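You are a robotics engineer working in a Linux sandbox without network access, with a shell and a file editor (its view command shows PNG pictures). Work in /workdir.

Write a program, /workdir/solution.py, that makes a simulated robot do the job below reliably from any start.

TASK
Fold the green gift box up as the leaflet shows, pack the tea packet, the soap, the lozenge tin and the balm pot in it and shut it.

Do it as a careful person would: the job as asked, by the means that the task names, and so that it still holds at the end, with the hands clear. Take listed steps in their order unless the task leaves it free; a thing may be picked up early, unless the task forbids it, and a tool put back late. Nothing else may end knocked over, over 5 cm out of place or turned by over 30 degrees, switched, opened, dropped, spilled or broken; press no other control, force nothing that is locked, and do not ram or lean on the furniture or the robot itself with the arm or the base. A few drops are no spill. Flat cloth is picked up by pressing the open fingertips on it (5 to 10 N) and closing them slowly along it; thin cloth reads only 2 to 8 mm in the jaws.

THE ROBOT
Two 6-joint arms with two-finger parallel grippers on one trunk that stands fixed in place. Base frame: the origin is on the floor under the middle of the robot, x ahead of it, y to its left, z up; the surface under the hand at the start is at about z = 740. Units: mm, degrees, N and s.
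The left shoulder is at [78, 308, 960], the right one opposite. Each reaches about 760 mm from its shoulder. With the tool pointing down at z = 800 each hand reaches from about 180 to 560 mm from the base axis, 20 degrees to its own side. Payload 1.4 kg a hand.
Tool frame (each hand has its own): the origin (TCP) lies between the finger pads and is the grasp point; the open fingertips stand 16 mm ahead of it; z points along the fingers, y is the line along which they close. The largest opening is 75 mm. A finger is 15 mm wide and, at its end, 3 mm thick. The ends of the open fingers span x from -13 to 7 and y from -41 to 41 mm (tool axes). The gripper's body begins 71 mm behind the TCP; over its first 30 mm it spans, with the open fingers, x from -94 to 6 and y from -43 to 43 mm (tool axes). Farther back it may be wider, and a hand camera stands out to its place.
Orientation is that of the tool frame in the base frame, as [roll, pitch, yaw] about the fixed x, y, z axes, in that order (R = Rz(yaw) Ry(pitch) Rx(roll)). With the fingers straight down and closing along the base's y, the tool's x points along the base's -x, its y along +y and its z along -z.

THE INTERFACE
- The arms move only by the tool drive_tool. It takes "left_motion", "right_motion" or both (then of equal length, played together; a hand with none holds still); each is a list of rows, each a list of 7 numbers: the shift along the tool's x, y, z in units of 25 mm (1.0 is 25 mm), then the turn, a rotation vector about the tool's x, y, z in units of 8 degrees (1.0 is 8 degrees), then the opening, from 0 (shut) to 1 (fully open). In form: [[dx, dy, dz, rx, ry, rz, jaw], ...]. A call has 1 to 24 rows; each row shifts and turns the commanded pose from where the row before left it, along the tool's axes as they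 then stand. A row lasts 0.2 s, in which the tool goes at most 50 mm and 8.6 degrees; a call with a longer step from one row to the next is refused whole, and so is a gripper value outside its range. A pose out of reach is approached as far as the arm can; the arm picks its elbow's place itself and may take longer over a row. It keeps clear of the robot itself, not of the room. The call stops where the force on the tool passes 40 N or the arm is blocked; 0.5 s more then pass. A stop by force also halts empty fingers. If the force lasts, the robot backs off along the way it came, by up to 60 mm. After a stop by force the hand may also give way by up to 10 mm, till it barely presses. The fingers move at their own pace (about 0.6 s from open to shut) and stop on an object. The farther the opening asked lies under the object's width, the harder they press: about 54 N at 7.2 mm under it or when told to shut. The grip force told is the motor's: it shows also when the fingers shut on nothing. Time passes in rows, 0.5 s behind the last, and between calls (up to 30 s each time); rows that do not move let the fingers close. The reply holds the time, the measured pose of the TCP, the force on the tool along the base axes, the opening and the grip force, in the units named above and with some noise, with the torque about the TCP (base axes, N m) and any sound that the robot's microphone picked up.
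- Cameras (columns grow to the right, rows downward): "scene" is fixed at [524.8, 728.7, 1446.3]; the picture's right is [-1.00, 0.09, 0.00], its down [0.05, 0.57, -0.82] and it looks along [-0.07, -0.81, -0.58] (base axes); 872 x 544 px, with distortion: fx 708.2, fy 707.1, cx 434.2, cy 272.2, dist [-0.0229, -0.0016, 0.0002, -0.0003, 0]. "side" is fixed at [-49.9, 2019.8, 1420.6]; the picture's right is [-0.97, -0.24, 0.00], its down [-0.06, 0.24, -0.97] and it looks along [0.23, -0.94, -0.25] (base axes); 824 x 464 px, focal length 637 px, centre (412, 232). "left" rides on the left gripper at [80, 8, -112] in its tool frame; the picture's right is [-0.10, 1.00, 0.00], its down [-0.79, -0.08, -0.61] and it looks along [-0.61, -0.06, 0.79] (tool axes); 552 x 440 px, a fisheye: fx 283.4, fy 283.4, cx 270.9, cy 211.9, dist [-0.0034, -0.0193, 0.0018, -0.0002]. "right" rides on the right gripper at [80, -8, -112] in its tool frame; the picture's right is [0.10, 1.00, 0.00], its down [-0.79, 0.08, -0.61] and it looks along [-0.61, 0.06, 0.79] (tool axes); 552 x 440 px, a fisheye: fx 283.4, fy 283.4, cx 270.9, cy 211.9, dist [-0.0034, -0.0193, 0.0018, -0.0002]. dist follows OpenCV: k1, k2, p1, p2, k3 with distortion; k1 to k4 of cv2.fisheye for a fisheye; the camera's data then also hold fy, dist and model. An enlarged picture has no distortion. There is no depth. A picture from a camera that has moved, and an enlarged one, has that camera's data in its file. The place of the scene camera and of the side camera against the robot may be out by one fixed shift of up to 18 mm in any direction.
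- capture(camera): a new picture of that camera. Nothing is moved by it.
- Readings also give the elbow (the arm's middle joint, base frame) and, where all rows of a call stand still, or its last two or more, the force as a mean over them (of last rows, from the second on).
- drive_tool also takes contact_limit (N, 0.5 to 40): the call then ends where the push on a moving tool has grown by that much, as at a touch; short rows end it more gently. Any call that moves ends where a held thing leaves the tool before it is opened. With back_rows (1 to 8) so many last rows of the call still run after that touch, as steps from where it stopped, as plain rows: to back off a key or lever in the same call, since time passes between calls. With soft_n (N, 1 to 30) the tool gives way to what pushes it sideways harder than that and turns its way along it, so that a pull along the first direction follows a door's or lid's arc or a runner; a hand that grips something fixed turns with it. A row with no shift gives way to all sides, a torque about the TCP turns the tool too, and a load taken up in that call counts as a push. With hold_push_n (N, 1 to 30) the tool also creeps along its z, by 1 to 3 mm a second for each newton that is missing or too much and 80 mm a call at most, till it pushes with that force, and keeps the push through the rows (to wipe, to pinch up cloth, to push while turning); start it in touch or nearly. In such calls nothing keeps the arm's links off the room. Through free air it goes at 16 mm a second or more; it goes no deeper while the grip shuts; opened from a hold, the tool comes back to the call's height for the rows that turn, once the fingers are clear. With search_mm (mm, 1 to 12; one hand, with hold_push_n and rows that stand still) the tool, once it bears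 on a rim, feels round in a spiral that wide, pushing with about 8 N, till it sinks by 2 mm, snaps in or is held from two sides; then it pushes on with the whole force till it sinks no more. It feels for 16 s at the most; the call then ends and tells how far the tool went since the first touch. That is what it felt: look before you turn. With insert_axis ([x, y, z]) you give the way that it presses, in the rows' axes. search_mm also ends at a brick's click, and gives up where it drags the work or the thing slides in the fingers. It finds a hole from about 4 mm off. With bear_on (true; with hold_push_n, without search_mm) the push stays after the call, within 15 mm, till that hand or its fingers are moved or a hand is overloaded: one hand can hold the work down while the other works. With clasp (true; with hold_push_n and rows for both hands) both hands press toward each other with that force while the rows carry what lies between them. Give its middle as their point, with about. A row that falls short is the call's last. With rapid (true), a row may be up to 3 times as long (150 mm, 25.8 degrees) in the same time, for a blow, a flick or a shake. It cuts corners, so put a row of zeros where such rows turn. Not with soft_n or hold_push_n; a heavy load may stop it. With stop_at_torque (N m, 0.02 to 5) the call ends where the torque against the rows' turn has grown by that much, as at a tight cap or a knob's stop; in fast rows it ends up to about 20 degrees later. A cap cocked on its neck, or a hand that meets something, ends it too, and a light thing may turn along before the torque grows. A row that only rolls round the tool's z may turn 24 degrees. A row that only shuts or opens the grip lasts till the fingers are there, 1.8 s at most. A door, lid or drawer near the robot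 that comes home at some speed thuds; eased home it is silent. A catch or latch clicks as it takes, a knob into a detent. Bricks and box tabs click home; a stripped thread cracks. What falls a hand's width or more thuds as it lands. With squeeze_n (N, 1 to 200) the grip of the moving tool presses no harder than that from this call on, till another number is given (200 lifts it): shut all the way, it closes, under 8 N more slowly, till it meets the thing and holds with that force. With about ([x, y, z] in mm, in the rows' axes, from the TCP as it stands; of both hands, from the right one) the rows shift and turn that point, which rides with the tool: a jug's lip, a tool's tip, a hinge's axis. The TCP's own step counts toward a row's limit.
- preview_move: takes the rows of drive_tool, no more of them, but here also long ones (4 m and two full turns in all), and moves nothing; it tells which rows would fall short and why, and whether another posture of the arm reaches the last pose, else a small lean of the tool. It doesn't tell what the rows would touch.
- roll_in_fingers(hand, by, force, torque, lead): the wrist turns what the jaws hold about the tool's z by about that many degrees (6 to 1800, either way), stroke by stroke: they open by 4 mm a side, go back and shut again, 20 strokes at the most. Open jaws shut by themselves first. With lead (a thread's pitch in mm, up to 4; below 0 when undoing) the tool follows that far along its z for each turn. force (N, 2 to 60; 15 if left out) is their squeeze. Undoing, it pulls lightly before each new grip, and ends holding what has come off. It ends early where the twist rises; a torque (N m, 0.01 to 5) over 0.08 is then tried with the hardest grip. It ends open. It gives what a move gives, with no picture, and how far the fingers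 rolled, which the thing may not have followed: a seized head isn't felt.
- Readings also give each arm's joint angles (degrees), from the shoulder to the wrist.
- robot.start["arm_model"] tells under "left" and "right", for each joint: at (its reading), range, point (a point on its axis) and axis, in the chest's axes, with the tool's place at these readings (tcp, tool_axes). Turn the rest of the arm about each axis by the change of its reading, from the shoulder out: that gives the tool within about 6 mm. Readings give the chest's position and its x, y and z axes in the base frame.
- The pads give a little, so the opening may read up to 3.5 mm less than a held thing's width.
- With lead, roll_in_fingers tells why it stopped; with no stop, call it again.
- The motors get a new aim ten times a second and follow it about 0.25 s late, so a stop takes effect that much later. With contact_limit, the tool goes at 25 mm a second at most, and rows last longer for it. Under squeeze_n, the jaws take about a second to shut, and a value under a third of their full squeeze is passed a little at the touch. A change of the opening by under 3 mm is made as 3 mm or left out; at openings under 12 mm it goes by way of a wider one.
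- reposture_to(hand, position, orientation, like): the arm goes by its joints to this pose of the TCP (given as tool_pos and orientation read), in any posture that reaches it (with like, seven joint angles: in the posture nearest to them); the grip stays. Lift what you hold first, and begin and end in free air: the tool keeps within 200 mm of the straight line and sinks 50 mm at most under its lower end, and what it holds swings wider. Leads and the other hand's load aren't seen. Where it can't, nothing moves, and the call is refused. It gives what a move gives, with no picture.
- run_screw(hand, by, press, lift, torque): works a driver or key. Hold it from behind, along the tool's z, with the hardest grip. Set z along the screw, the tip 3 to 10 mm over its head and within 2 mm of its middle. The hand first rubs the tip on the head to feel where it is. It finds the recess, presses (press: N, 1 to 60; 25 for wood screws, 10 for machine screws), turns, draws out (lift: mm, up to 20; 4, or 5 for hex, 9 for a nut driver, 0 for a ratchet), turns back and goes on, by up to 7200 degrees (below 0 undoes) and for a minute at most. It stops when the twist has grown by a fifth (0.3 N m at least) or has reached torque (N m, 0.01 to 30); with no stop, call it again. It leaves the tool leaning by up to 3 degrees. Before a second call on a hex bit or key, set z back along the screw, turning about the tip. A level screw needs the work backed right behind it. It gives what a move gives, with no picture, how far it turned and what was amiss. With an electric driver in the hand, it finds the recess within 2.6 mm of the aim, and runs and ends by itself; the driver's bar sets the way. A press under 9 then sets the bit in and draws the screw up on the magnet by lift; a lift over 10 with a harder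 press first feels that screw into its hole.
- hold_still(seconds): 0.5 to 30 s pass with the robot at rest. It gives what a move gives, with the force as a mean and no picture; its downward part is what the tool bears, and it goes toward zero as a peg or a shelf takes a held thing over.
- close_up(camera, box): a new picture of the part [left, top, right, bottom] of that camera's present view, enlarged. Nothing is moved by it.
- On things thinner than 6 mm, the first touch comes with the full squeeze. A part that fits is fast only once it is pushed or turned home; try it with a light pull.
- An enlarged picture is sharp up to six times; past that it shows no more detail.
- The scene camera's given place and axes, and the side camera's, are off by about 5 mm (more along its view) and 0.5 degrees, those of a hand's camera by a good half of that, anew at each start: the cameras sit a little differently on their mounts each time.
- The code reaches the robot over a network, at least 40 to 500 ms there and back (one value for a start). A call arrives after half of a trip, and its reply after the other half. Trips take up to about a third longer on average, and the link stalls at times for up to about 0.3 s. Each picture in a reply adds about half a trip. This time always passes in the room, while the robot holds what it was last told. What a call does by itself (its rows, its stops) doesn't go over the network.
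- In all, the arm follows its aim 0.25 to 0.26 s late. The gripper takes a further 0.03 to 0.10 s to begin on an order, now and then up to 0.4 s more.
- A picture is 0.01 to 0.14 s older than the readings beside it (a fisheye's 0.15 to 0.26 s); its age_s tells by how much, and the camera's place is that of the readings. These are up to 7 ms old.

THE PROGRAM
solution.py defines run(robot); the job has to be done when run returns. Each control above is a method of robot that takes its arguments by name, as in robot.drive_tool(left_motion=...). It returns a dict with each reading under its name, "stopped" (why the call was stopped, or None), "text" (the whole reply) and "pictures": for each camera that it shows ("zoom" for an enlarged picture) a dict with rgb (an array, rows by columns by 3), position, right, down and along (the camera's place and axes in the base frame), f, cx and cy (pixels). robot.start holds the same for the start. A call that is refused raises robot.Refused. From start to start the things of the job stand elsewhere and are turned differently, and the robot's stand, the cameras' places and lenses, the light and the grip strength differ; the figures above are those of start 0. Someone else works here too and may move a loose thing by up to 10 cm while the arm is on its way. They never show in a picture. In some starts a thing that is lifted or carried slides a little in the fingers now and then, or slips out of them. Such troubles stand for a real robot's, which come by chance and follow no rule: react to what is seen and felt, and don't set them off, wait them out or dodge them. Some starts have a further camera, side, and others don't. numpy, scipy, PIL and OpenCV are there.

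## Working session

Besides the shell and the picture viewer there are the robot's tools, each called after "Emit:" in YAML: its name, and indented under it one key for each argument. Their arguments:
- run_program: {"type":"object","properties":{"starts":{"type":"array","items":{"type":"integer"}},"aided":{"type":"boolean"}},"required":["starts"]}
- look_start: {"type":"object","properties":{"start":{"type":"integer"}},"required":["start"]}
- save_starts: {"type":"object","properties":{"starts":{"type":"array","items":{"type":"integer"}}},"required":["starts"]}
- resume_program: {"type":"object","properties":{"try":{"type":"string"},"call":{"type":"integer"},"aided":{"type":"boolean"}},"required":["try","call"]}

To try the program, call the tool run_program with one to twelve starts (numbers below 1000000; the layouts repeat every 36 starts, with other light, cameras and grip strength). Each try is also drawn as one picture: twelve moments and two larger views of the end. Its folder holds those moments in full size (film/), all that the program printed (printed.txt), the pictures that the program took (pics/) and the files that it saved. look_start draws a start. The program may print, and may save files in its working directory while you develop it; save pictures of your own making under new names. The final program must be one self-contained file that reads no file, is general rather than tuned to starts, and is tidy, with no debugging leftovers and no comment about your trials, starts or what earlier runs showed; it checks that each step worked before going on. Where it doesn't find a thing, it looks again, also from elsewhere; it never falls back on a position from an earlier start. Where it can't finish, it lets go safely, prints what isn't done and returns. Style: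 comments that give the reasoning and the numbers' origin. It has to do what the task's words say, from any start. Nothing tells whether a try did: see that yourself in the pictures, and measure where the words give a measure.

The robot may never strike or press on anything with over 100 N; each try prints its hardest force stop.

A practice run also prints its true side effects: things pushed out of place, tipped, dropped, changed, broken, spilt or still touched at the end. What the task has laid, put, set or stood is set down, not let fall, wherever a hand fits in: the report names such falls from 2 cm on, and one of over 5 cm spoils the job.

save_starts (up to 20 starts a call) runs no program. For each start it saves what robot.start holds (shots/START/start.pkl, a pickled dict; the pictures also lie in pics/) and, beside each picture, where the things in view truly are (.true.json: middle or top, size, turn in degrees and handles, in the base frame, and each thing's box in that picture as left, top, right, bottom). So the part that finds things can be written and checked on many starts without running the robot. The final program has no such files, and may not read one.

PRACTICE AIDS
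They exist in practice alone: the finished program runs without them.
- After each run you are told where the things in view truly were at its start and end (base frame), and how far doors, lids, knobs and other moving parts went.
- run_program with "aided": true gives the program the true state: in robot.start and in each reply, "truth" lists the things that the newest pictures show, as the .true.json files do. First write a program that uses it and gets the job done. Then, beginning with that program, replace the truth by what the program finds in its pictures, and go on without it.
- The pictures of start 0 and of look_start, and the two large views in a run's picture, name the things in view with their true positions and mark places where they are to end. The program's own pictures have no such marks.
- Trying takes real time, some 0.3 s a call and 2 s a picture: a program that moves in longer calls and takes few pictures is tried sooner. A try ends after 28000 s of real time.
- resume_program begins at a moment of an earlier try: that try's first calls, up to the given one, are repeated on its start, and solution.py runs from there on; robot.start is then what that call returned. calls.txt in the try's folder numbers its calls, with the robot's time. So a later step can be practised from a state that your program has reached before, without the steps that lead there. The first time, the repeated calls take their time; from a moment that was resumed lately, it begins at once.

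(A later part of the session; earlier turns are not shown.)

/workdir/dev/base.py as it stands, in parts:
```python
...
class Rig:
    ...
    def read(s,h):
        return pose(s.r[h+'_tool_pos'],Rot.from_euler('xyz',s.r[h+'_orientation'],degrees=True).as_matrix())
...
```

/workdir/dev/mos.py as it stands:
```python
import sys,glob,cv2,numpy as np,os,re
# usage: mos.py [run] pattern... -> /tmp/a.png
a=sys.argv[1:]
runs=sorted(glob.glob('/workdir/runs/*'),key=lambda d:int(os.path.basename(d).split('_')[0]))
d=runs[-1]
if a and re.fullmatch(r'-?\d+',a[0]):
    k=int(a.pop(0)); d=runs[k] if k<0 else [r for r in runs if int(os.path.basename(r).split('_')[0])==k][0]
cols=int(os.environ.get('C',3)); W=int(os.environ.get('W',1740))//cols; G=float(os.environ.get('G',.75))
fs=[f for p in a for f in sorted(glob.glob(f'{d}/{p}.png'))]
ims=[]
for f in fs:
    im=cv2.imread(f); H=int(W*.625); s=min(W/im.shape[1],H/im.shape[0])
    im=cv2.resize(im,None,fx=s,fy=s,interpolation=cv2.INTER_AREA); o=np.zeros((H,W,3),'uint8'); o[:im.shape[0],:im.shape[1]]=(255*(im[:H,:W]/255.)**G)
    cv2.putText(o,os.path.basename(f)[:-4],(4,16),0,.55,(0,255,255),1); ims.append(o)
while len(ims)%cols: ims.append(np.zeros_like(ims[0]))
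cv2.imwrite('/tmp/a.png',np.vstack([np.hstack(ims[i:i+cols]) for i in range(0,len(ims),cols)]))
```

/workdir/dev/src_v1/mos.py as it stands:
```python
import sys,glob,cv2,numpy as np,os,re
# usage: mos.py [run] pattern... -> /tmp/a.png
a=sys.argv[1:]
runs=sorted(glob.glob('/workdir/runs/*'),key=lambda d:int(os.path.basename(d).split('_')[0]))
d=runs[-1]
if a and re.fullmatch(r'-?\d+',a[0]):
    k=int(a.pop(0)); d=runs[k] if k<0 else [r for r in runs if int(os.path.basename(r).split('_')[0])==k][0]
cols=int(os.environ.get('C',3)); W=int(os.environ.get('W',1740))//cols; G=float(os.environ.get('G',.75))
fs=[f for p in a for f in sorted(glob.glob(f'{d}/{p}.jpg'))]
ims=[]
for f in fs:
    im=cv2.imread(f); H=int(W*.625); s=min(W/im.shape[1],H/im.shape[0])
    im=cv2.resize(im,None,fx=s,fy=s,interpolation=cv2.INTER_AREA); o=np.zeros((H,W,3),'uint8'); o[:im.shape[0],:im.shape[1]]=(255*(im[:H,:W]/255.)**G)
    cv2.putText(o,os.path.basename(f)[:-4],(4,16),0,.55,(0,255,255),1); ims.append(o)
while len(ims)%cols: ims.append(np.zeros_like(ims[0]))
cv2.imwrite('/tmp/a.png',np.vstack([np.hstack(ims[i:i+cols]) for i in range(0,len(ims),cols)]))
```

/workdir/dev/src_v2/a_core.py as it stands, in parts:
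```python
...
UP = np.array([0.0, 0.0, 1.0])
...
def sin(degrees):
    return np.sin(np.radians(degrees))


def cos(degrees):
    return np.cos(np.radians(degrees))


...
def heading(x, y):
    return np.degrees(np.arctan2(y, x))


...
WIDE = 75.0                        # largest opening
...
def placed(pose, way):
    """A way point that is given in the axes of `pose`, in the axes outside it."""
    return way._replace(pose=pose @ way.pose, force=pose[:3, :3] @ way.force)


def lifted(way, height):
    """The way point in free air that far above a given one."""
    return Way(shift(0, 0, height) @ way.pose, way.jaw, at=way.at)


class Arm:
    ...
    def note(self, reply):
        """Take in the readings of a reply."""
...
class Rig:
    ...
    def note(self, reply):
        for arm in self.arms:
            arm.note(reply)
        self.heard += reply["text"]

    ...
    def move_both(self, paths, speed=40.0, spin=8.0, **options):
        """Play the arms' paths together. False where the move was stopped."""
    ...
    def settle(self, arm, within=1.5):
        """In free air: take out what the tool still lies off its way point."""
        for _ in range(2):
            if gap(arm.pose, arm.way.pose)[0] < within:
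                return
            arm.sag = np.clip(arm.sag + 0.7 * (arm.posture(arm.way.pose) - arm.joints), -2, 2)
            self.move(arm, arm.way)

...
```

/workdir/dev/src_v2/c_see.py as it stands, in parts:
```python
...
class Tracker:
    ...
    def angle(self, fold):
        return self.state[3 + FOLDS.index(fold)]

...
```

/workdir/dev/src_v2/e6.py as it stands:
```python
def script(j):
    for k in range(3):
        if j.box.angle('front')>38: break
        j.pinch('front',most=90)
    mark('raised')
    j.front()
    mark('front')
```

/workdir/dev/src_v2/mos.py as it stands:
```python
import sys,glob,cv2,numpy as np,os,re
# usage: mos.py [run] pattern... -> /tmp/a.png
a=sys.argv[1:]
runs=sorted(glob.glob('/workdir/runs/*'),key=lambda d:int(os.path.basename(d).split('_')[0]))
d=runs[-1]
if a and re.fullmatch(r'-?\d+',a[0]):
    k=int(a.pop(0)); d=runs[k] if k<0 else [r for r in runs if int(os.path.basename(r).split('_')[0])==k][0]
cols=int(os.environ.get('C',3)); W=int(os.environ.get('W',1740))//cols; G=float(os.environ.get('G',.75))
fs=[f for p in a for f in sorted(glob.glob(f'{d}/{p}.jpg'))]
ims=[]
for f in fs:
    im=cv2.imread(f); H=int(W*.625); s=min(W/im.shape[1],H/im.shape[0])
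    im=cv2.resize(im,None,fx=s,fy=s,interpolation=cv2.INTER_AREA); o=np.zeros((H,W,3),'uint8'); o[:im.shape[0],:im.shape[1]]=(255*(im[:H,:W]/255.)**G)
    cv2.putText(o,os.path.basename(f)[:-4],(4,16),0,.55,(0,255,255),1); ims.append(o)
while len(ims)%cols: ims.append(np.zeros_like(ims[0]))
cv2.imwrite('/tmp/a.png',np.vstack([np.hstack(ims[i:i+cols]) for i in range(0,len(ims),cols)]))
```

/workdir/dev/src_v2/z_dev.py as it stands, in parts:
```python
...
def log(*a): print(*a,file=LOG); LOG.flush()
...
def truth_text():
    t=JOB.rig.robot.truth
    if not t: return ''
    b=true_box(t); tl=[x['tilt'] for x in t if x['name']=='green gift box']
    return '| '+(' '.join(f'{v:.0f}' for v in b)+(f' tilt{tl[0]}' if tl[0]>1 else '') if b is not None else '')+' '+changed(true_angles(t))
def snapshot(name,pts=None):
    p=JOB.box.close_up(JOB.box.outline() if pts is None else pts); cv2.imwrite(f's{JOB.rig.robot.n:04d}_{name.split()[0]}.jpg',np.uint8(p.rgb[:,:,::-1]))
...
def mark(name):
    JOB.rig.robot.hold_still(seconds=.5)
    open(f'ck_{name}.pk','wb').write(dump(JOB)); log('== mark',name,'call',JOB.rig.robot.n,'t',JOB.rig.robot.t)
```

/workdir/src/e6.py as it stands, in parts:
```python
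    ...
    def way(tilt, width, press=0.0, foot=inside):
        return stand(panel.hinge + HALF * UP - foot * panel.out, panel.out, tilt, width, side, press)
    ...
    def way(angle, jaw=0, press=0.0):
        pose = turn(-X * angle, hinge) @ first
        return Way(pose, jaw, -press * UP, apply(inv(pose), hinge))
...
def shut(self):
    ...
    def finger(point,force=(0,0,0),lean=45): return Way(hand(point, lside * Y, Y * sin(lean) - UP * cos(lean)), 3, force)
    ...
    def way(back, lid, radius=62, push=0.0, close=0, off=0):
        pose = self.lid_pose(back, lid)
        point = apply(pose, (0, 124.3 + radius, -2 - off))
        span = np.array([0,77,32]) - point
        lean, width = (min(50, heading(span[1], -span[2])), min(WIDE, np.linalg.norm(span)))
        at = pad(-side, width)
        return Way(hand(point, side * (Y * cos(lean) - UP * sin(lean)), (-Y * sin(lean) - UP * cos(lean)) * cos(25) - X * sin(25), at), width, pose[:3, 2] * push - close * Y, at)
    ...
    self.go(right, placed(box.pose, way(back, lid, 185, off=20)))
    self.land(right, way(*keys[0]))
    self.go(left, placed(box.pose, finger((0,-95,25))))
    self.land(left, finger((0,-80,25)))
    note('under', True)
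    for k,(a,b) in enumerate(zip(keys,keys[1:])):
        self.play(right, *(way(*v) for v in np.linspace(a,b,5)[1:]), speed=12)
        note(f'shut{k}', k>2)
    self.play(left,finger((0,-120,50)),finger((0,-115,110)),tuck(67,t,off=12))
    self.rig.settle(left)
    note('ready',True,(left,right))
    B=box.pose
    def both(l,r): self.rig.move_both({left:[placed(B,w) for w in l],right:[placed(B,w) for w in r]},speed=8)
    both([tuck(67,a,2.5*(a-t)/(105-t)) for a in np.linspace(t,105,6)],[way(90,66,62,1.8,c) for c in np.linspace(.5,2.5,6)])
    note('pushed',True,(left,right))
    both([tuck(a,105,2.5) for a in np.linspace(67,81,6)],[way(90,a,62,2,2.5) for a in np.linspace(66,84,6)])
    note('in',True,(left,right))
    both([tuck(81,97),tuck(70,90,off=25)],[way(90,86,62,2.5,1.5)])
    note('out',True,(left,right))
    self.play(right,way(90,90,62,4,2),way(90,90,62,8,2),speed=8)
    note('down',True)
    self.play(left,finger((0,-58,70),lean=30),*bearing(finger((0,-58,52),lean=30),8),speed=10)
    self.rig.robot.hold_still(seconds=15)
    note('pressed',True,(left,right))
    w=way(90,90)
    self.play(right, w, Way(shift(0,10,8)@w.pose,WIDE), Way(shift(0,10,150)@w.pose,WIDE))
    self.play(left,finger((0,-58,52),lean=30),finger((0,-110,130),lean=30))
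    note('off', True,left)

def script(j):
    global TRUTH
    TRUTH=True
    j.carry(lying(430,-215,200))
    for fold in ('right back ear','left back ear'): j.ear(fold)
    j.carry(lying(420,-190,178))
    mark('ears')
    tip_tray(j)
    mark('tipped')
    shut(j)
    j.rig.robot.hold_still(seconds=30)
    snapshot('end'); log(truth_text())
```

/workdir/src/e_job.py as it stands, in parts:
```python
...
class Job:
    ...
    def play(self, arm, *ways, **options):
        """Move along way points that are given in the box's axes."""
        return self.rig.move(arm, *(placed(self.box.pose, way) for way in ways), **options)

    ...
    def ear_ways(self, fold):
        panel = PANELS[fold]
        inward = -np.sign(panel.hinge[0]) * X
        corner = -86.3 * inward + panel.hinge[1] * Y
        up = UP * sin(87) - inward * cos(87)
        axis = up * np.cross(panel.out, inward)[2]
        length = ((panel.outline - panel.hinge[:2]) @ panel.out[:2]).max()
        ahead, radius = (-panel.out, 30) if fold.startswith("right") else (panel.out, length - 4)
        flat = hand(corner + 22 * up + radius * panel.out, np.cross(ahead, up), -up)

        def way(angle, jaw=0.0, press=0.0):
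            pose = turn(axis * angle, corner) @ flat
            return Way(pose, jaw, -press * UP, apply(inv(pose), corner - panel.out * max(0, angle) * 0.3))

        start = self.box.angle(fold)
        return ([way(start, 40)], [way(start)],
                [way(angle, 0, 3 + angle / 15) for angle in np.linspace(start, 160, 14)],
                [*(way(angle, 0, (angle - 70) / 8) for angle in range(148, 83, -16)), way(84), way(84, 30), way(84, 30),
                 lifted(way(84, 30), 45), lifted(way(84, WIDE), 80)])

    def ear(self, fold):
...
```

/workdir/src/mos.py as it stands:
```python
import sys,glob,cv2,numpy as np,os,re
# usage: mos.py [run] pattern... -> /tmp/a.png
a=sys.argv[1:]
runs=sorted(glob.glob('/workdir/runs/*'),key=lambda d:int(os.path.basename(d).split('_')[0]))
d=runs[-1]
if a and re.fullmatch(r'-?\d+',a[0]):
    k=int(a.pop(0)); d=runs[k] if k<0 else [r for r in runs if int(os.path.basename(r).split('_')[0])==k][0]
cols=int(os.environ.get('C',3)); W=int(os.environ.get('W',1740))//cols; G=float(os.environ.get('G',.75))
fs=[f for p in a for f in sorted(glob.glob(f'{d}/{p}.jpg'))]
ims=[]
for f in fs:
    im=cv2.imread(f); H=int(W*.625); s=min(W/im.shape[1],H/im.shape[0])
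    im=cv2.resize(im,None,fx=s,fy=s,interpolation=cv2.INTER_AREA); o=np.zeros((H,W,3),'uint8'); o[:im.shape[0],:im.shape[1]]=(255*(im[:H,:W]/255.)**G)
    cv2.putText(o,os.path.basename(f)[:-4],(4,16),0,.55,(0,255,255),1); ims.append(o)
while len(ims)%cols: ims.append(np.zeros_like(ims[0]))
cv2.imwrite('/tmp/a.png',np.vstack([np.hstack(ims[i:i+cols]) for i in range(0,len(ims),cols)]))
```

```bash
cd /workdir/src; X=' look ' ./lg; C=4 W=1600 python3 mos.py 's*'
```

```text
== runs/048_start6
562 carried r[65,55,19] lag[-1,-0,-1] F[-2,-2,-1] w2/23 | 430 -210 201 fro:89 top:84 inn:95 rs:90 rbe:82 rw:101 ls:89 lbe:74
565 seen | 430 -210 201 rfe:90 lfe:90
margins [51, 51, 52, 54, 56, 48, 53, 52, 51, 36]
572 ear r[78,43,21] lag[-0,1,1] F[-1,2,13] w2/33 | 429 -210 201 tilt3 rbe:158
575 seen | 429 -210 201 rbe:84
margins [26, 26, 26, 26, 26, 25, 25, 26, 26, 11]
583 ear r[-65,25,18] lag[-5,-1,4] F[1,1,15] w2/34 | 442 -179 185 tilt2 lbe:140
586 seen | 442 -179 185 lbe:68 lw:100
590 carried r[109,-8,18] lag[-2,3,0] F[-2,-0,-2] w2/23 | 420 -186 178 
593 seen | 420 -186 178 
== mark ears call 594 t 957.8
margins [54, 38, 13] [ 0.8  0.  -0.5]
601 up r[-8,72,188] lag[8,-4,-38] F[2,-1,19] w12/33 | 426 -266 179 tilt69 bac:10
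605 seen | 422 -186 178 top:78 inn:101 bac:-1 lbe:74
== mark tipped call 606 t 986.6
margins [-48, 35, 35, 37, 39, 47]
  NOTE 607 ['stopped in row 16 (right hand): the force on the tool passed its limit at 40 N (the readings are from after the stop); the commanded pose is now the m']
  NOTE 608 ['stopped in row 4 (right hand): the force on the tool passed its limit at 54 N (the readings are from after the stop); the commanded pose is now the me']
612 under r[-1,336,36] lag[-0,0,0] F[1,1,2] w71/0 | 422 -190 178 lid:21 tuc:54
  NOTE 613 ['right hand out of reach, approached as far as the arm can: row 2 (row 2: joint 4 at its end (1 is at the shoulder); short by 11.0 mm and 1.0 degrees)', 'stopped in row 3 (right hand): the
614 shut0 r[-0,335,38] lag[0,0,0] F[-6,10,-4] w72/0 | 422 -190 178 
616 shut1 r[5,91,132] lag[-5,-1,11] F[-1,3,0] w75/0 | 421 -184 176 tilt4 bac:10 lid:92 tuc:68 lbe:79
618 shut2 r[3,56,93] lag[-3,-6,16] F[-0,4,3] w75/0 | 419 -182 174 bac:28 lid:103 rbe:150 rw:110 lbe:144 lw:113
620 shut3 r[-7,50,71] lag[7,-22,18] F[-1,8,6] w75/0 | 425 -178 177 bac:10 lid:127 lbe:155
622 shut4 r[-8,39,65] lag[8,-20,11] F[4,7,7] w72/2 | 425 -177 177 bac:20 lbe:162
625 ready l[-0,-81,109] lag[0,0,0] F[9,-4,-0] w4/0 r[-2,26,66] lag[2,-7,10] F[-1,1,3] w72/0 | 419 -161 177 rbe:164 rw:112
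627 pushed l[-0,-50,91] lag[0,-9,-5] F[3,-3,1] w4/0 r[5,18,67] lag[-5,2,9] F[0,1,3] w72/0 | 413 -149 177 bac:17 lbe:160
629 in l[-3,-61,59] lag[3,-3,-7] F[8,-5,3] w4/0 r[3,6,58] lag[-3,9,-1] F[8,4,11] w69/2 | 413 -148 177 bac:29 tuc:95 lbe:168
631 out l[-2,-92,87] lag[2,2,3] F[-3,1,-1] w4/0 r[2,6,56] lag[-2,8,-1] F[3,2,10] w67/2 | 414 -148 177 bac:30 tuc:68 rw:114
633 down r[2,3,52] lag[-2,11,-2] F[5,1,17] w67/3 | 414 -148 177 bac:34 lbe:171 lw:115
636 pressed l[-2,-63,64] lag[2,5,-12] F[-5,1,13] w4/3 r[2,4,52] lag[-2,9,-1] F[5,-0,18] w66/0 | 416 -147 178 bac:29 lid:131 tuc:79 lw:131
639 off l[-2,-113,128] lag[2,3,2] F[-3,2,-0] w4/0 | 414 -126 177 lid:81 tuc:68 rw:101 lw:100
| 414 -126 177 
end 1078.5 real 369
```

View /tmp/a.png

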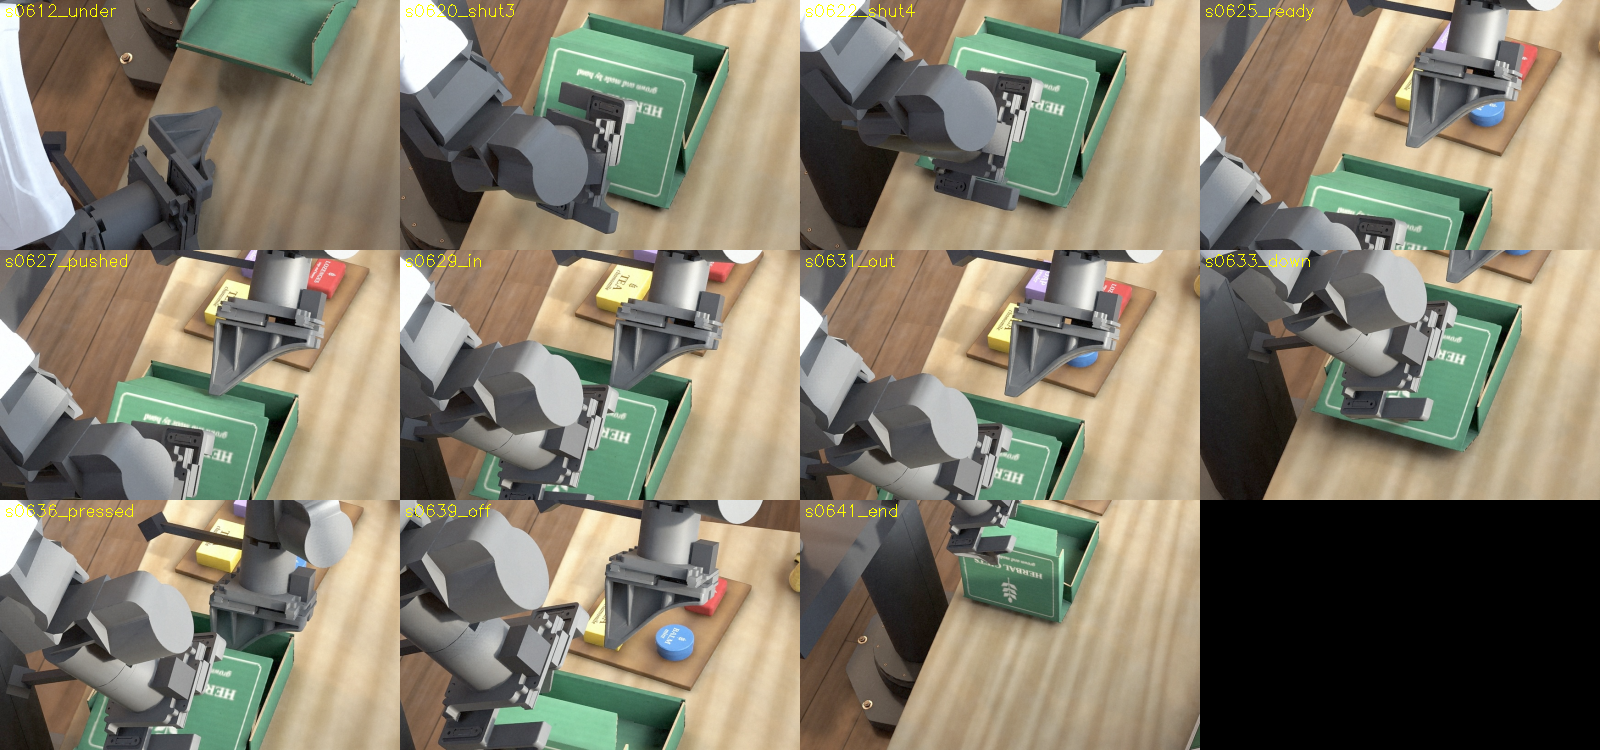

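```bash
cd /workdir/src
python3 - <<'E'
s=open('e_job.py').read()
s=s.replace("up = UP * sin(87) - inward * cos(87)","up = UP * sin(89.3) - inward * cos(89.3)").replace("range(148, 83, -16)), way(84), way(84, 30), way(84, 30)","range(148, 105, -14)), way(106), way(106, 30), way(106, 30)").replace("lifted(way(84, 30), 45), lifted(way(84, WIDE), 80)","lifted(way(100, 30), 45), lifted(way(100, WIDE), 80)").replace("np.linspace(start, 160, 14)","np.linspace(start, 165, 14)")
open('e_job.py','w').write(s)
s=open('e6.py').read()
s=s.replace("""    for fold in ('right back ear','left back ear'): j.ear(fold)
""","""    for fold in ('right back ear','left back ear'):
        for k in range(3):
            if j.box.angle(fold)<87: j.ear(fold)
        assert j.box.angle(fold)>86
""").replace("""    mark('tipped')
""","""    mark('tipped'); assert j.box.angle('back')>25
""")
open('e6.py','w').write(s)
E
./mk e6.py 047 wings
```

```text
resume 047_start6 558
```

Emit:
resume_program:
  try: "047_start6"
  call: 558
  aided: true

```text
start 6: the program ran to its end; ended at 1150 s after 113 calls; force stops 0; side effects: gift box flap is still touched; picture: runs/049_start6/film.png
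truly, at the start (base frame, mm): green gift box middle [497.0, -212.0, 741.0], turned 171.0 degrees; tea packet middle [379.0, 76.0, 758.0], turned -97.0 degrees; green gift box inside top [497.0, -214.0, 742.0], turned 171.0 degrees; soap middle [395.0, 170.0, 758.0], turned -97.0 degrees; lozenge tin middle [478.0, 156.0, 757.0], turned -97.0 degrees; balm pot middle [462.0, 62.0, 757.0], turned -99.0 degrees; green gift box right side middle [388.0, -195.0, 741.0], turned to 0.0 degrees (shut 90.0, open 0.0); green gift box right back ear middle [372.0, -293.0, 741.0], turned to 0.0 degrees (shut 90.0, open 0.0); goods board middle [429.0, 116.0, 744.0], turned -99.0 degrees; green gift box right front ear middle [404.0, -94.0, 741.0], turned to -0.0 degrees (shut 90.0, open 0.0); green gift box back wall middle [481.0, -311.0, 741.0], turned to -0.0 degrees (shut 90.0, open 0.0); green gift box right lid wing middle [365.0, -392.0, 741.0], turned to 0.0 degrees (shut 90.0, open 0.0); green gift box front wall middle [513.0, -113.0, 741.0], turned to -0.0 degrees (shut 90.0, open 0.0); green gift box wall top middle [517.0, -87.0, 741.0], turned to -0.0 degrees (shut 90.0, open 0.0); green gift box inner wall middle [521.0, -60.0, 741.0], turned to -0.0 degrees (shut 90.0, open 0.0); green gift box lid middle [466.0, -405.0, 741.0], turned to 0.0 degrees (shut 90.0, open 0.0)
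truly, at the end (base frame, mm): green gift box middle [412.0, -181.0, 741.0], turned -173.0 degrees; tea packet middle [380.0, 77.0, 758.0], turned -97.0 degrees; soap middle [395.0, 171.0, 758.0], turned -97.0 degrees; lozenge tin middle [478.0, 158.0, 757.0], turned -97.0 degrees; balm pot middle [463.0, 63.0, 757.0], turned -99.0 degrees; green gift box lid flap middle [416.0, -213.0, 928.0], turned to 6.8 degrees (shut 90.0, open 0.0); green gift box lid middle [421.0, -252.0, 847.0], turned to 57.9 degrees (shut 90.0, open 0.0); green gift box wall top middle [404.0, -108.0, 790.0], turned to 83.9 degrees (shut 90.0, open 0.0); green gift box front wall middle [404.0, -105.0, 766.0], turned to 89.4 degrees (shut 90.0, open 0.0); green gift box inner wall middle [404.0, -111.0, 766.0], turned to 95.2 degrees (shut 90.0, open 0.0); green gift box left lid wing middle [497.0, -225.0, 842.0], turned to 99.6 degrees (shut 90.0, open 0.0); green gift box right lid wing middle [340.0, -244.0, 842.0], turned to 100.0 degrees (shut 90.0, open 0.0); green gift box right front ear middle [347.0, -115.0, 765.0], turned to 89.6 degrees (shut 90.0, open 0.0); green gift box left side middle [498.0, -171.0, 766.0], turned to 90.1 degrees (shut 90.0, open 0.0); green gift box back wall middle [423.0, -269.0, 762.0], turned to 56.8 degrees (shut 90.0, open 0.0); green gift box left back ear middle [480.0, -247.0, 765.0], turned to 88.2 degrees (shut 90.0, open 0.0)
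truly, parts that move: green gift box right side turns from 90 (shut) to 0 (open) degrees: 0 at the start, 0 to 90.1 on the way, 90.1 at the end; green gift box right back ear turns from 90 (shut) to 0 (open) degrees: 0 at the start, 0 to 157.9 on the way, 89.4 at the end; green gift box right front ear turns from 90 (shut) to 0 (open) degrees: -0 at the start, -0 to 89.9 on the way, 89.6 at the end; green gift box back wall turns from 90 (shut) to 0 (open) degrees: -0 at the start, -0.4 to 90.6 on the way, 56.8 at the end; green gift box right lid wing turns from 90 (shut) to 0 (open) degrees: 0 at the start, 0 to 100.9 on the way, 100 at the end; green gift box front wall turns from 90 (shut) to 0 (open) degrees: -0 at the start, -0 to 90.4 on the way, 89.4 at the end; green gift box wall top turns from 90 (shut) to 0 (open) degrees: -0 at the start, -0 to 85 on the way, 83.9 at the end; green gift box inner wall turns from 90 (shut) to 0 (open) degrees: -0 at the start, -0 to 95.9 on the way, 95.2 at the end
```

```bash
cd /workdir/src; X=' look ' ./lg; C=4 W=1600 python3 mos.py 's*'
```

```text
== runs/049_start6
562 carried r[66,55,19] lag[-1,-0,-1] F[-1,-1,-2] w2/23 | 430 -211 200 fro:89 top:84 inn:95 rs:90 rbe:82 rw:101 ls:89 lbe:74
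565 seen | 430 -211 200 rfe:90 lfe:90
margins [48, 48, 49, 51, 54, 44, 53, 50, 50]
573 ear r[80,42,19] lag[-1,1,3] F[-1,1,11] w2/33 | 420 -207 206 rbe:158
576 seen | 419 -207 207 rbe:94
margins [52, 52, 48, 48, 51, 43, 48, 50, 50]
586 ear r[92,30,3] lag[-14,14,19] F[-1,1,-0] w0/20 | 378 -207 203 rbe:147
589 seen | 376 -206 203 rbe:94 lw:100
margins [41, 41, 41, 41, 41, 41, 41, 41, 41]
598 ear r[-69,26,19] lag[-4,-3,3] F[3,-1,15] w2/34 | 389 -174 186 lbe:145
601 seen | 389 -175 186 lbe:86
margins [41, 41, 41, 41, 41, 40, 41, 41, 41]
610 ear r[-68,25,18] lag[-5,-1,4] F[0,-1,16] w2/34 | 408 -154 171 lbe:148
613 seen | 408 -154 171 lbe:88
617 carried r[69,39,17] lag[-1,-0,1] F[-3,-5,-2] w2/22 | 420 -184 178 
620 seen | 420 -184 178 
== mark ears call 621 t 1025.8
margins [54, 38, 13] [ 0.8  0.  -0.5]
629 up r[-1,71,151] lag[1,-3,-1] F[2,-1,5] w7/44 | 420 -252 178 tilt77 bac:76 rbe:93
633 seen | 423 -186 178 bac:32
== mark tipped call 634 t 1057.0
margins [34, 35, 35, 37, 39, 47]
641 under r[-2,232,71] lag[2,-1,-3] F[0,-0,0] w74/0 | 423 -187 178 tuc:55
643 shut0 r[-1,213,98] lag[1,0,-1] F[-4,7,-3] w74/0 | 423 -187 178 
645 shut1 r[-3,89,144] lag[3,1,-1] F[-3,4,-2] w74/0 | 424 -187 178 bac:82 lid:6
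647 shut2 r[-3,52,110] lag[3,-2,-1] F[-2,5,2] w74/0 | 425 -189 179 tilt15 bac:91 lid:13 lbe:90
649 shut3 r[-4,32,84] lag[4,-4,5] F[1,2,2] w74/0 | 426 -183 179 tilt2 lid:51 lbe:92
651 shut4 r[-1,21,72] lag[1,-1,3] F[0,1,-0] w74/0 | 424 -182 178 lid:67
655 ready l[-0,-80,110] lag[0,-0,-1] F[2,-0,-0] w4/0 r[-0,20,72] lag[0,-1,3] F[-1,0,1] w74/0 | 424 -181 178 lbe:90
657 pushed l[-7,-63,89] lag[7,4,-3] F[2,-5,2] w4/0 r[4,17,72] lag[-4,3,4] F[-0,3,0] w72/2 | 425 -183 176 bac:86 lid:75 tuc:73 rbe:89
659 in l[-8,-68,61] lag[8,3,-9] F[-3,-3,2] w4/1 r[3,12,57] lag[-3,2,0] F[4,5,3] w68/0 | 425 -185 176 bac:88 lid:87 tuc:48
661 out l[-4,-95,89] lag[4,4,1] F[-2,2,-2] w4/0 r[2,11,55] lag[-2,3,0] F[0,1,3] w66/1 | 425 -184 176 bac:90 tuc:43
663 down r[1,10,52] lag[-1,4,-1] F[-2,2,8] w66/0 | 426 -181 176 tuc:27
666 pressed l[-3,-62,51] lag[3,4,1] F[7,-6,10] w4/0 r[1,11,50] lag[-1,3,0] F[-1,1,7] w66/0 | 426 -181 176 bac:88 lid:94 tuc:-51
669 off l[-1,-114,132] lag[1,4,-2] F[-9,6,0] w4/0 | 412 -181 187 lid:58 tuc:7
| 412 -181 187 bac:57
end 1149.6 real 509
```

View /tmp/a.png

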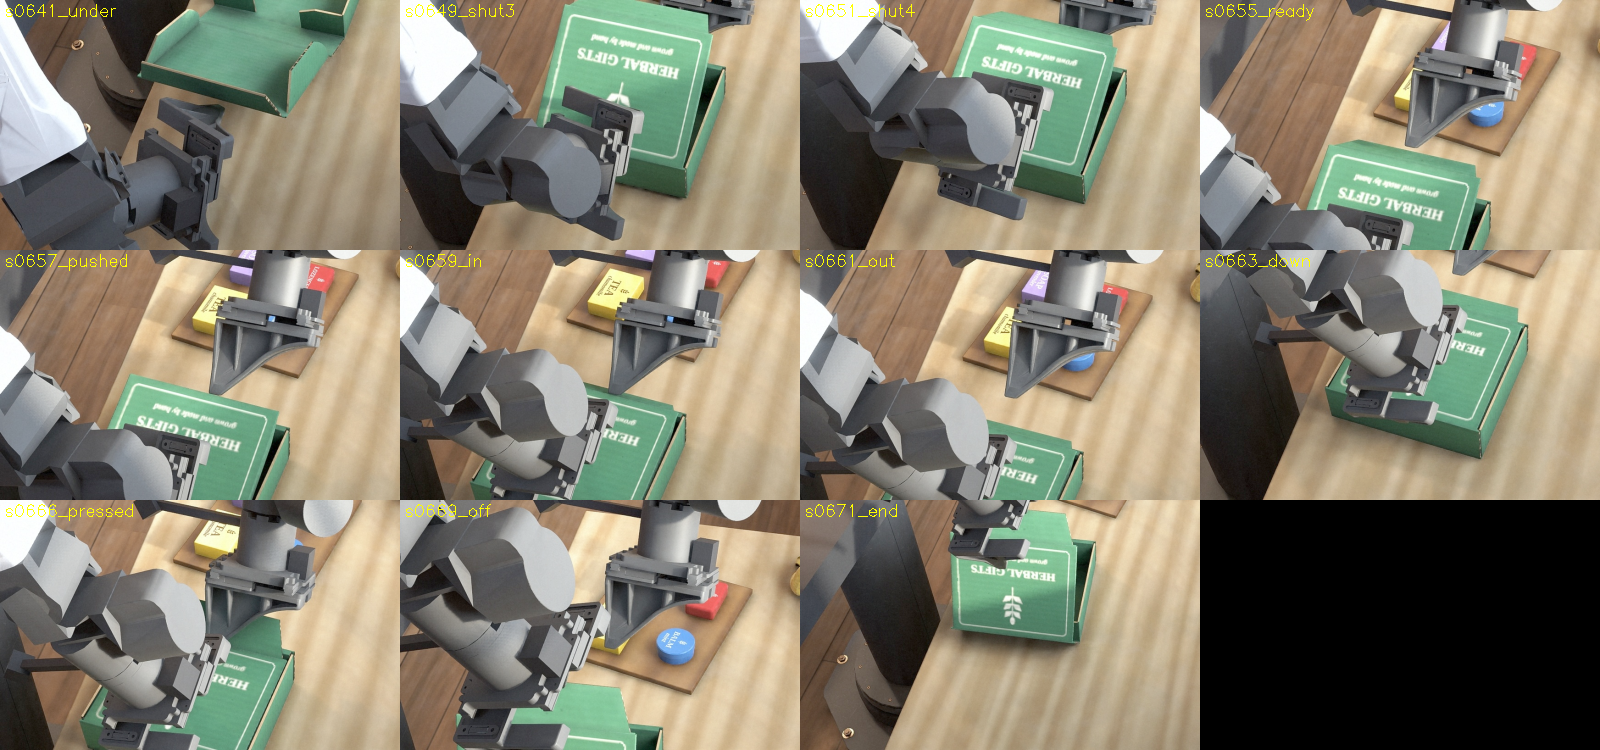

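```bash
cd /workdir/src; ./lg | grep ' look ' | cut -c1-190 | head -8
```

```text
565  look rs  223/256 428 -214 201 fro:87 top:87 inn:89 tuc:57 rs:89 rfe:78 rbe:82 rw:101 ls:88 lfe:85 lbe:74 lw:100  ERR top:3 inn:-6 rfe:-12 lfe:-5
567  look r  153/185 428 -214 201 fro:88 top:87 inn:89 tuc:57 rs:89 rfe:78 rbe:82 rw:101 ls:88 lfe:85 lbe:74 lw:100  ERR top:3 inn:-6 rfe:-12
576  look rs  314/385 417 -211 207 fro:88 top:87 inn:89 tuc:57 rs:90 rfe:78 rbe:3 rw:101 ls:89 lfe:85 lbe:74 lw:100  ERR top:3 inn:-6 rfe:-12 rbe:-91
578  look r  81/107 417 -211 207 fro:88 top:87 inn:89 tuc:57 rs:90 rfe:78 rbe:3 rw:101 ls:89 lfe:85 lbe:74 lw:100  ERR top:3 rfe:-12 rbe:-91
589  look rs  291/351 375 -210 203 fro:103 top:87 inn:89 tuc:57 rs:90 rfe:73 rbe:94 rw:101 ls:89 lfe:85 lbe:74 lw:100  ERR top:3 inn:-6
591  look r  102/135 375 -210 203 fro:102 top:87 inn:89 tuc:57 rs:90 rfe:71 rbe:94 rw:101 ls:89 lfe:73 lbe:74 lw:100  ERR top:3 inn:-6 lfe:-16
601  look rs  309/365 388 -178 186 fro:104 top:87 inn:89 tuc:57 rs:90 rfe:73 rbe:94 rw:101 ls:89 lfe:74 lbe:86 lw:100  ERR fro:14 top:3 inn:-6
603  look r  94/113 388 -178 186 fro:104 top:87 inn:89 tuc:57 rs:90 rfe:73 rbe:94 rw:101 ls:89 lfe:74 lbe:86 lw:100  ERR fro:14 top:3 inn:-6
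```

```bash
cd /workdir/src
python3 - <<'E'
s=open('e6.py').read()
a=s.index("    self.play(left,finger((0,-120,50))"); b=s.index("    note('down',True)")
s=s[:a]+'''    def guide(y,z,push=0): return finger((0,y,z),push*Y,20)
    self.play(left,finger((0,-120,30)),guide(-115,70))
    self.rig.settle(left)
    note('ready',True,(left,right))
    B=box.pose
    def both(l,r): self.rig.move_both({left:[placed(B,w) for w in l],right:[placed(B,w) for w in r]},speed=8)
    both([guide(*v) for v in ((-108,70,0),(-101,69,0),(-94,68,.2),(-88,66,.5),(-82,63,1),(-76,60,1.5),(-70,58,2),(-65,58,2.5),(-60,58,3))],[way(90,68,62,1.8,c) for c in np.linspace(.5,3,9)])
    note('pushed',True,(left,right))
    both([guide(-62,53,3)],[way(90,a,62,2+(a-68)/4,3) for a in np.linspace(68,82,6)])
    note('in',True,(left,right))
    both([guide(-70,54,1),guide(-95,58)],[way(90,85,62,5,2)])
    note('out',True,(left,right))
    self.play(right,way(90,90,62,6,2),way(90,90,62,10,2),speed=8)
'''+s[b:]
s=s.replace("min(WIDE, np.linalg.norm(span)))","min(WIDE, np.linalg.norm(span)))\n        width=min(width,(point[2]-30)/sin(lean))")
s=s.replace("lean, width = (min(50, heading(span[1], -span[2]))","lean, width = (min(50, heading(span[1], -span[2])%360)")
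s=s[:s.index('def script')]+'''
def script(j):
    global TRUTH
    TRUTH=True
    shut(j)
    j.rig.robot.hold_still(seconds=30)
    snapshot('end'); log(truth_text())
'''
open('e6.py','w').write(s)
E
./mk e6.py 049 tipped
```

```text
resume 049_start6 634
```

Emit:
resume_program:
  try: "049_start6"
  call: 634
  aided: true

```text
start 6: the program ran to its end; ended at 1150 s after 37 calls; force stops 0; side effects: none; picture: runs/050_start6/film.png
truly, at the start (base frame, mm): green gift box middle [497.0, -212.0, 741.0], turned 171.0 degrees; tea packet middle [379.0, 76.0, 758.0], turned -97.0 degrees; green gift box inside top [497.0, -214.0, 742.0], turned 171.0 degrees; soap middle [395.0, 170.0, 758.0], turned -97.0 degrees; lozenge tin middle [478.0, 156.0, 757.0], turned -97.0 degrees; balm pot middle [462.0, 62.0, 757.0], turned -99.0 degrees; green gift box right side middle [388.0, -195.0, 741.0], turned to 0.0 degrees (shut 90.0, open 0.0); green gift box right back ear middle [372.0, -293.0, 741.0], turned to 0.0 degrees (shut 90.0, open 0.0); goods board middle [429.0, 116.0, 744.0], turned -99.0 degrees; green gift box right front ear middle [404.0, -94.0, 741.0], turned to -0.0 degrees (shut 90.0, open 0.0); green gift box back wall middle [481.0, -311.0, 741.0], turned to -0.0 degrees (shut 90.0, open 0.0); green gift box right lid wing middle [365.0, -392.0, 741.0], turned to 0.0 degrees (shut 90.0, open 0.0); green gift box front wall middle [513.0, -113.0, 741.0], turned to -0.0 degrees (shut 90.0, open 0.0); green gift box wall top middle [517.0, -87.0, 741.0], turned to -0.0 degrees (shut 90.0, open 0.0); green gift box inner wall middle [521.0, -60.0, 741.0], turned to -0.0 degrees (shut 90.0, open 0.0); green gift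 box lid middle [466.0, -405.0, 741.0], turned to 0.0 degrees (shut 90.0, open 0.0)
truly, at the end (base frame, mm): green gift box middle [416.0, -175.0, 741.0], turned 178.0 degrees; tea packet middle [380.0, 77.0, 758.0], turned -97.0 degrees; green gift box inside top [416.0, -176.0, 743.0], turned 178.0 degrees; soap middle [395.0, 171.0, 758.0], turned -97.0 degrees; lozenge tin middle [478.0, 158.0, 757.0], turned -97.0 degrees; balm pot middle [463.0, 63.0, 757.0], turned -99.0 degrees; green gift box wall top middle [418.0, -102.0, 790.0], turned to 85.0 degrees (shut 90.0, open 0.0); green gift box front wall middle [418.0, -99.0, 766.0], turned to 89.4 degrees (shut 90.0, open 0.0); green gift box inner wall middle [418.0, -105.0, 766.0], turned to 94.1 degrees (shut 90.0, open 0.0); green gift box lid flap middle [418.0, -109.0, 763.0], turned to 84.9 degrees (shut 90.0, open 0.0); green gift box right front ear middle [361.0, -100.0, 765.0], turned to 89.6 degrees (shut 90.0, open 0.0); green gift box lid middle [416.0, -181.0, 787.0], turned to 94.9 degrees (shut 90.0, open 0.0); green gift box left lid wing middle [495.0, -181.0, 768.0], turned to 100.2 degrees (shut 90.0, open 0.0); green gift box left side middle [502.0, -178.0, 766.0], turned to 90.1 degrees (shut 90.0, open 0.0); green gift box right lid wing middle [337.0, -176.0, 768.0], turned to 100.6 degrees (shut 90.0, open 0.0); green gift box right side middle [330.0, -172.0, 766.0], turned to 90.1 degrees (shut 90.0, open 0.0)
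truly, parts that move: green gift box right side turns from 90 (shut) to 0 (open) degrees: 0 at the start, 0 to 90.1 on the way, 90.1 at the end; green gift box right back ear turns from 90 (shut) to 0 (open) degrees: 0 at the start, 0 to 157.9 on the way, 93.3 at the end; green gift box right front ear turns from 90 (shut) to 0 (open) degrees: -0 at the start, -0 to 89.6 on the way, 89.6 at the end; green gift box back wall turns from 90 (shut) to 0 (open) degrees: -0 at the start, -0.4 to 90.6 on the way, 87.7 at the end; green gift box right lid wing turns from 90 (shut) to 0 (open) degrees: 0 at the start, 0 to 100.9 on the way, 100.6 at the end; green gift box front wall turns from 90 (shut) to 0 (open) degrees: -0 at the start, -0 to 90.6 on the way, 89.4 at the end; green gift box wall top turns from 90 (shut) to 0 (open) degrees: -0 at the start, -0 to 85 on the way, 85 at the end; green gift box inner wall turns from 90 (shut) to 0 (open) degrees: -0 at the start, -0 to 95.9 on the way, 94.1 at the end
```

```bash
cd /workdir/src; X=' look ' ./lg; C=4 W=1600 python3 mos.py 's*'
```

```text
== runs/050_start6
margins [35, 35, 35, 37, 39, 47]
641 under r[0,231,69] lag[-0,1,-1] F[1,-0,1] w50/0 | 423 -187 178 fro:89 top:84 inn:95 bac:32 tuc:55 rs:90 rw:101 ls:90 lw:100
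643 shut0 r[-0,213,98] lag[0,0,-0] F[-1,2,-0] w74/0 | 423 -187 178 bac:38
645 shut1 r[-1,90,144] lag[1,-0,-1] F[-3,2,-0] w74/0 | 423 -187 178 bac:81 lid:6 lbe:89
647 shut2 r[-3,53,110] lag[3,-3,-2] F[0,3,2] w74/0 | 425 -190 179 tilt15 bac:91 lid:12 rbe:93
649 shut3 r[-6,34,85] lag[6,-6,3] F[-1,3,2] w74/0 | 427 -184 179 tilt5 lid:53 lbe:92
651 shut4 r[-2,22,74] lag[2,-2,2] F[-2,3,-0] w74/0 | 425 -181 178 lid:65
655 ready l[1,-115,68] lag[-1,-0,2] F[-2,1,-1] w4/0 r[-1,22,74] lag[1,-2,2] F[-2,1,1] w72/0 | 424 -179 178 lbe:91
657 pushed l[8,-74,50] lag[-8,14,8] F[2,-7,10] w4/0 r[4,14,75] lag[-4,5,-1] F[4,1,2] w72/0 | 420 -174 178 tuc:102 lfe:90
659 in l[7,-75,50] lag[-7,13,3] F[0,-5,11] w4/0 r[4,10,62] lag[-4,5,-2] F[-0,4,5] w68/0 | 420 -174 178 lid:77 tuc:112
661 out l[1,-94,58] lag[-1,-1,-0] F[-10,7,-1] w4/0 r[4,10,59] lag[-4,4,-3] F[0,0,3] w68/0 | 420 -174 178 lid:81 tuc:96
663 down r[8,11,47] lag[-8,2,4] F[2,1,8] w66/1 | 416 -174 178 lid:93 tuc:87
666 pressed l[0,-65,44] lag[-0,7,8] F[-6,5,7] w4/0 r[8,11,47] lag[-8,2,4] F[1,1,8] w66/1 | 416 -174 178 
669 off l[2,-111,130] lag[-2,1,-0] F[-10,6,1] w4/0 | 416 -175 178 bac:88 lid:95 tuc:85
| 416 -175 178 
end 1150.0 real 162
```

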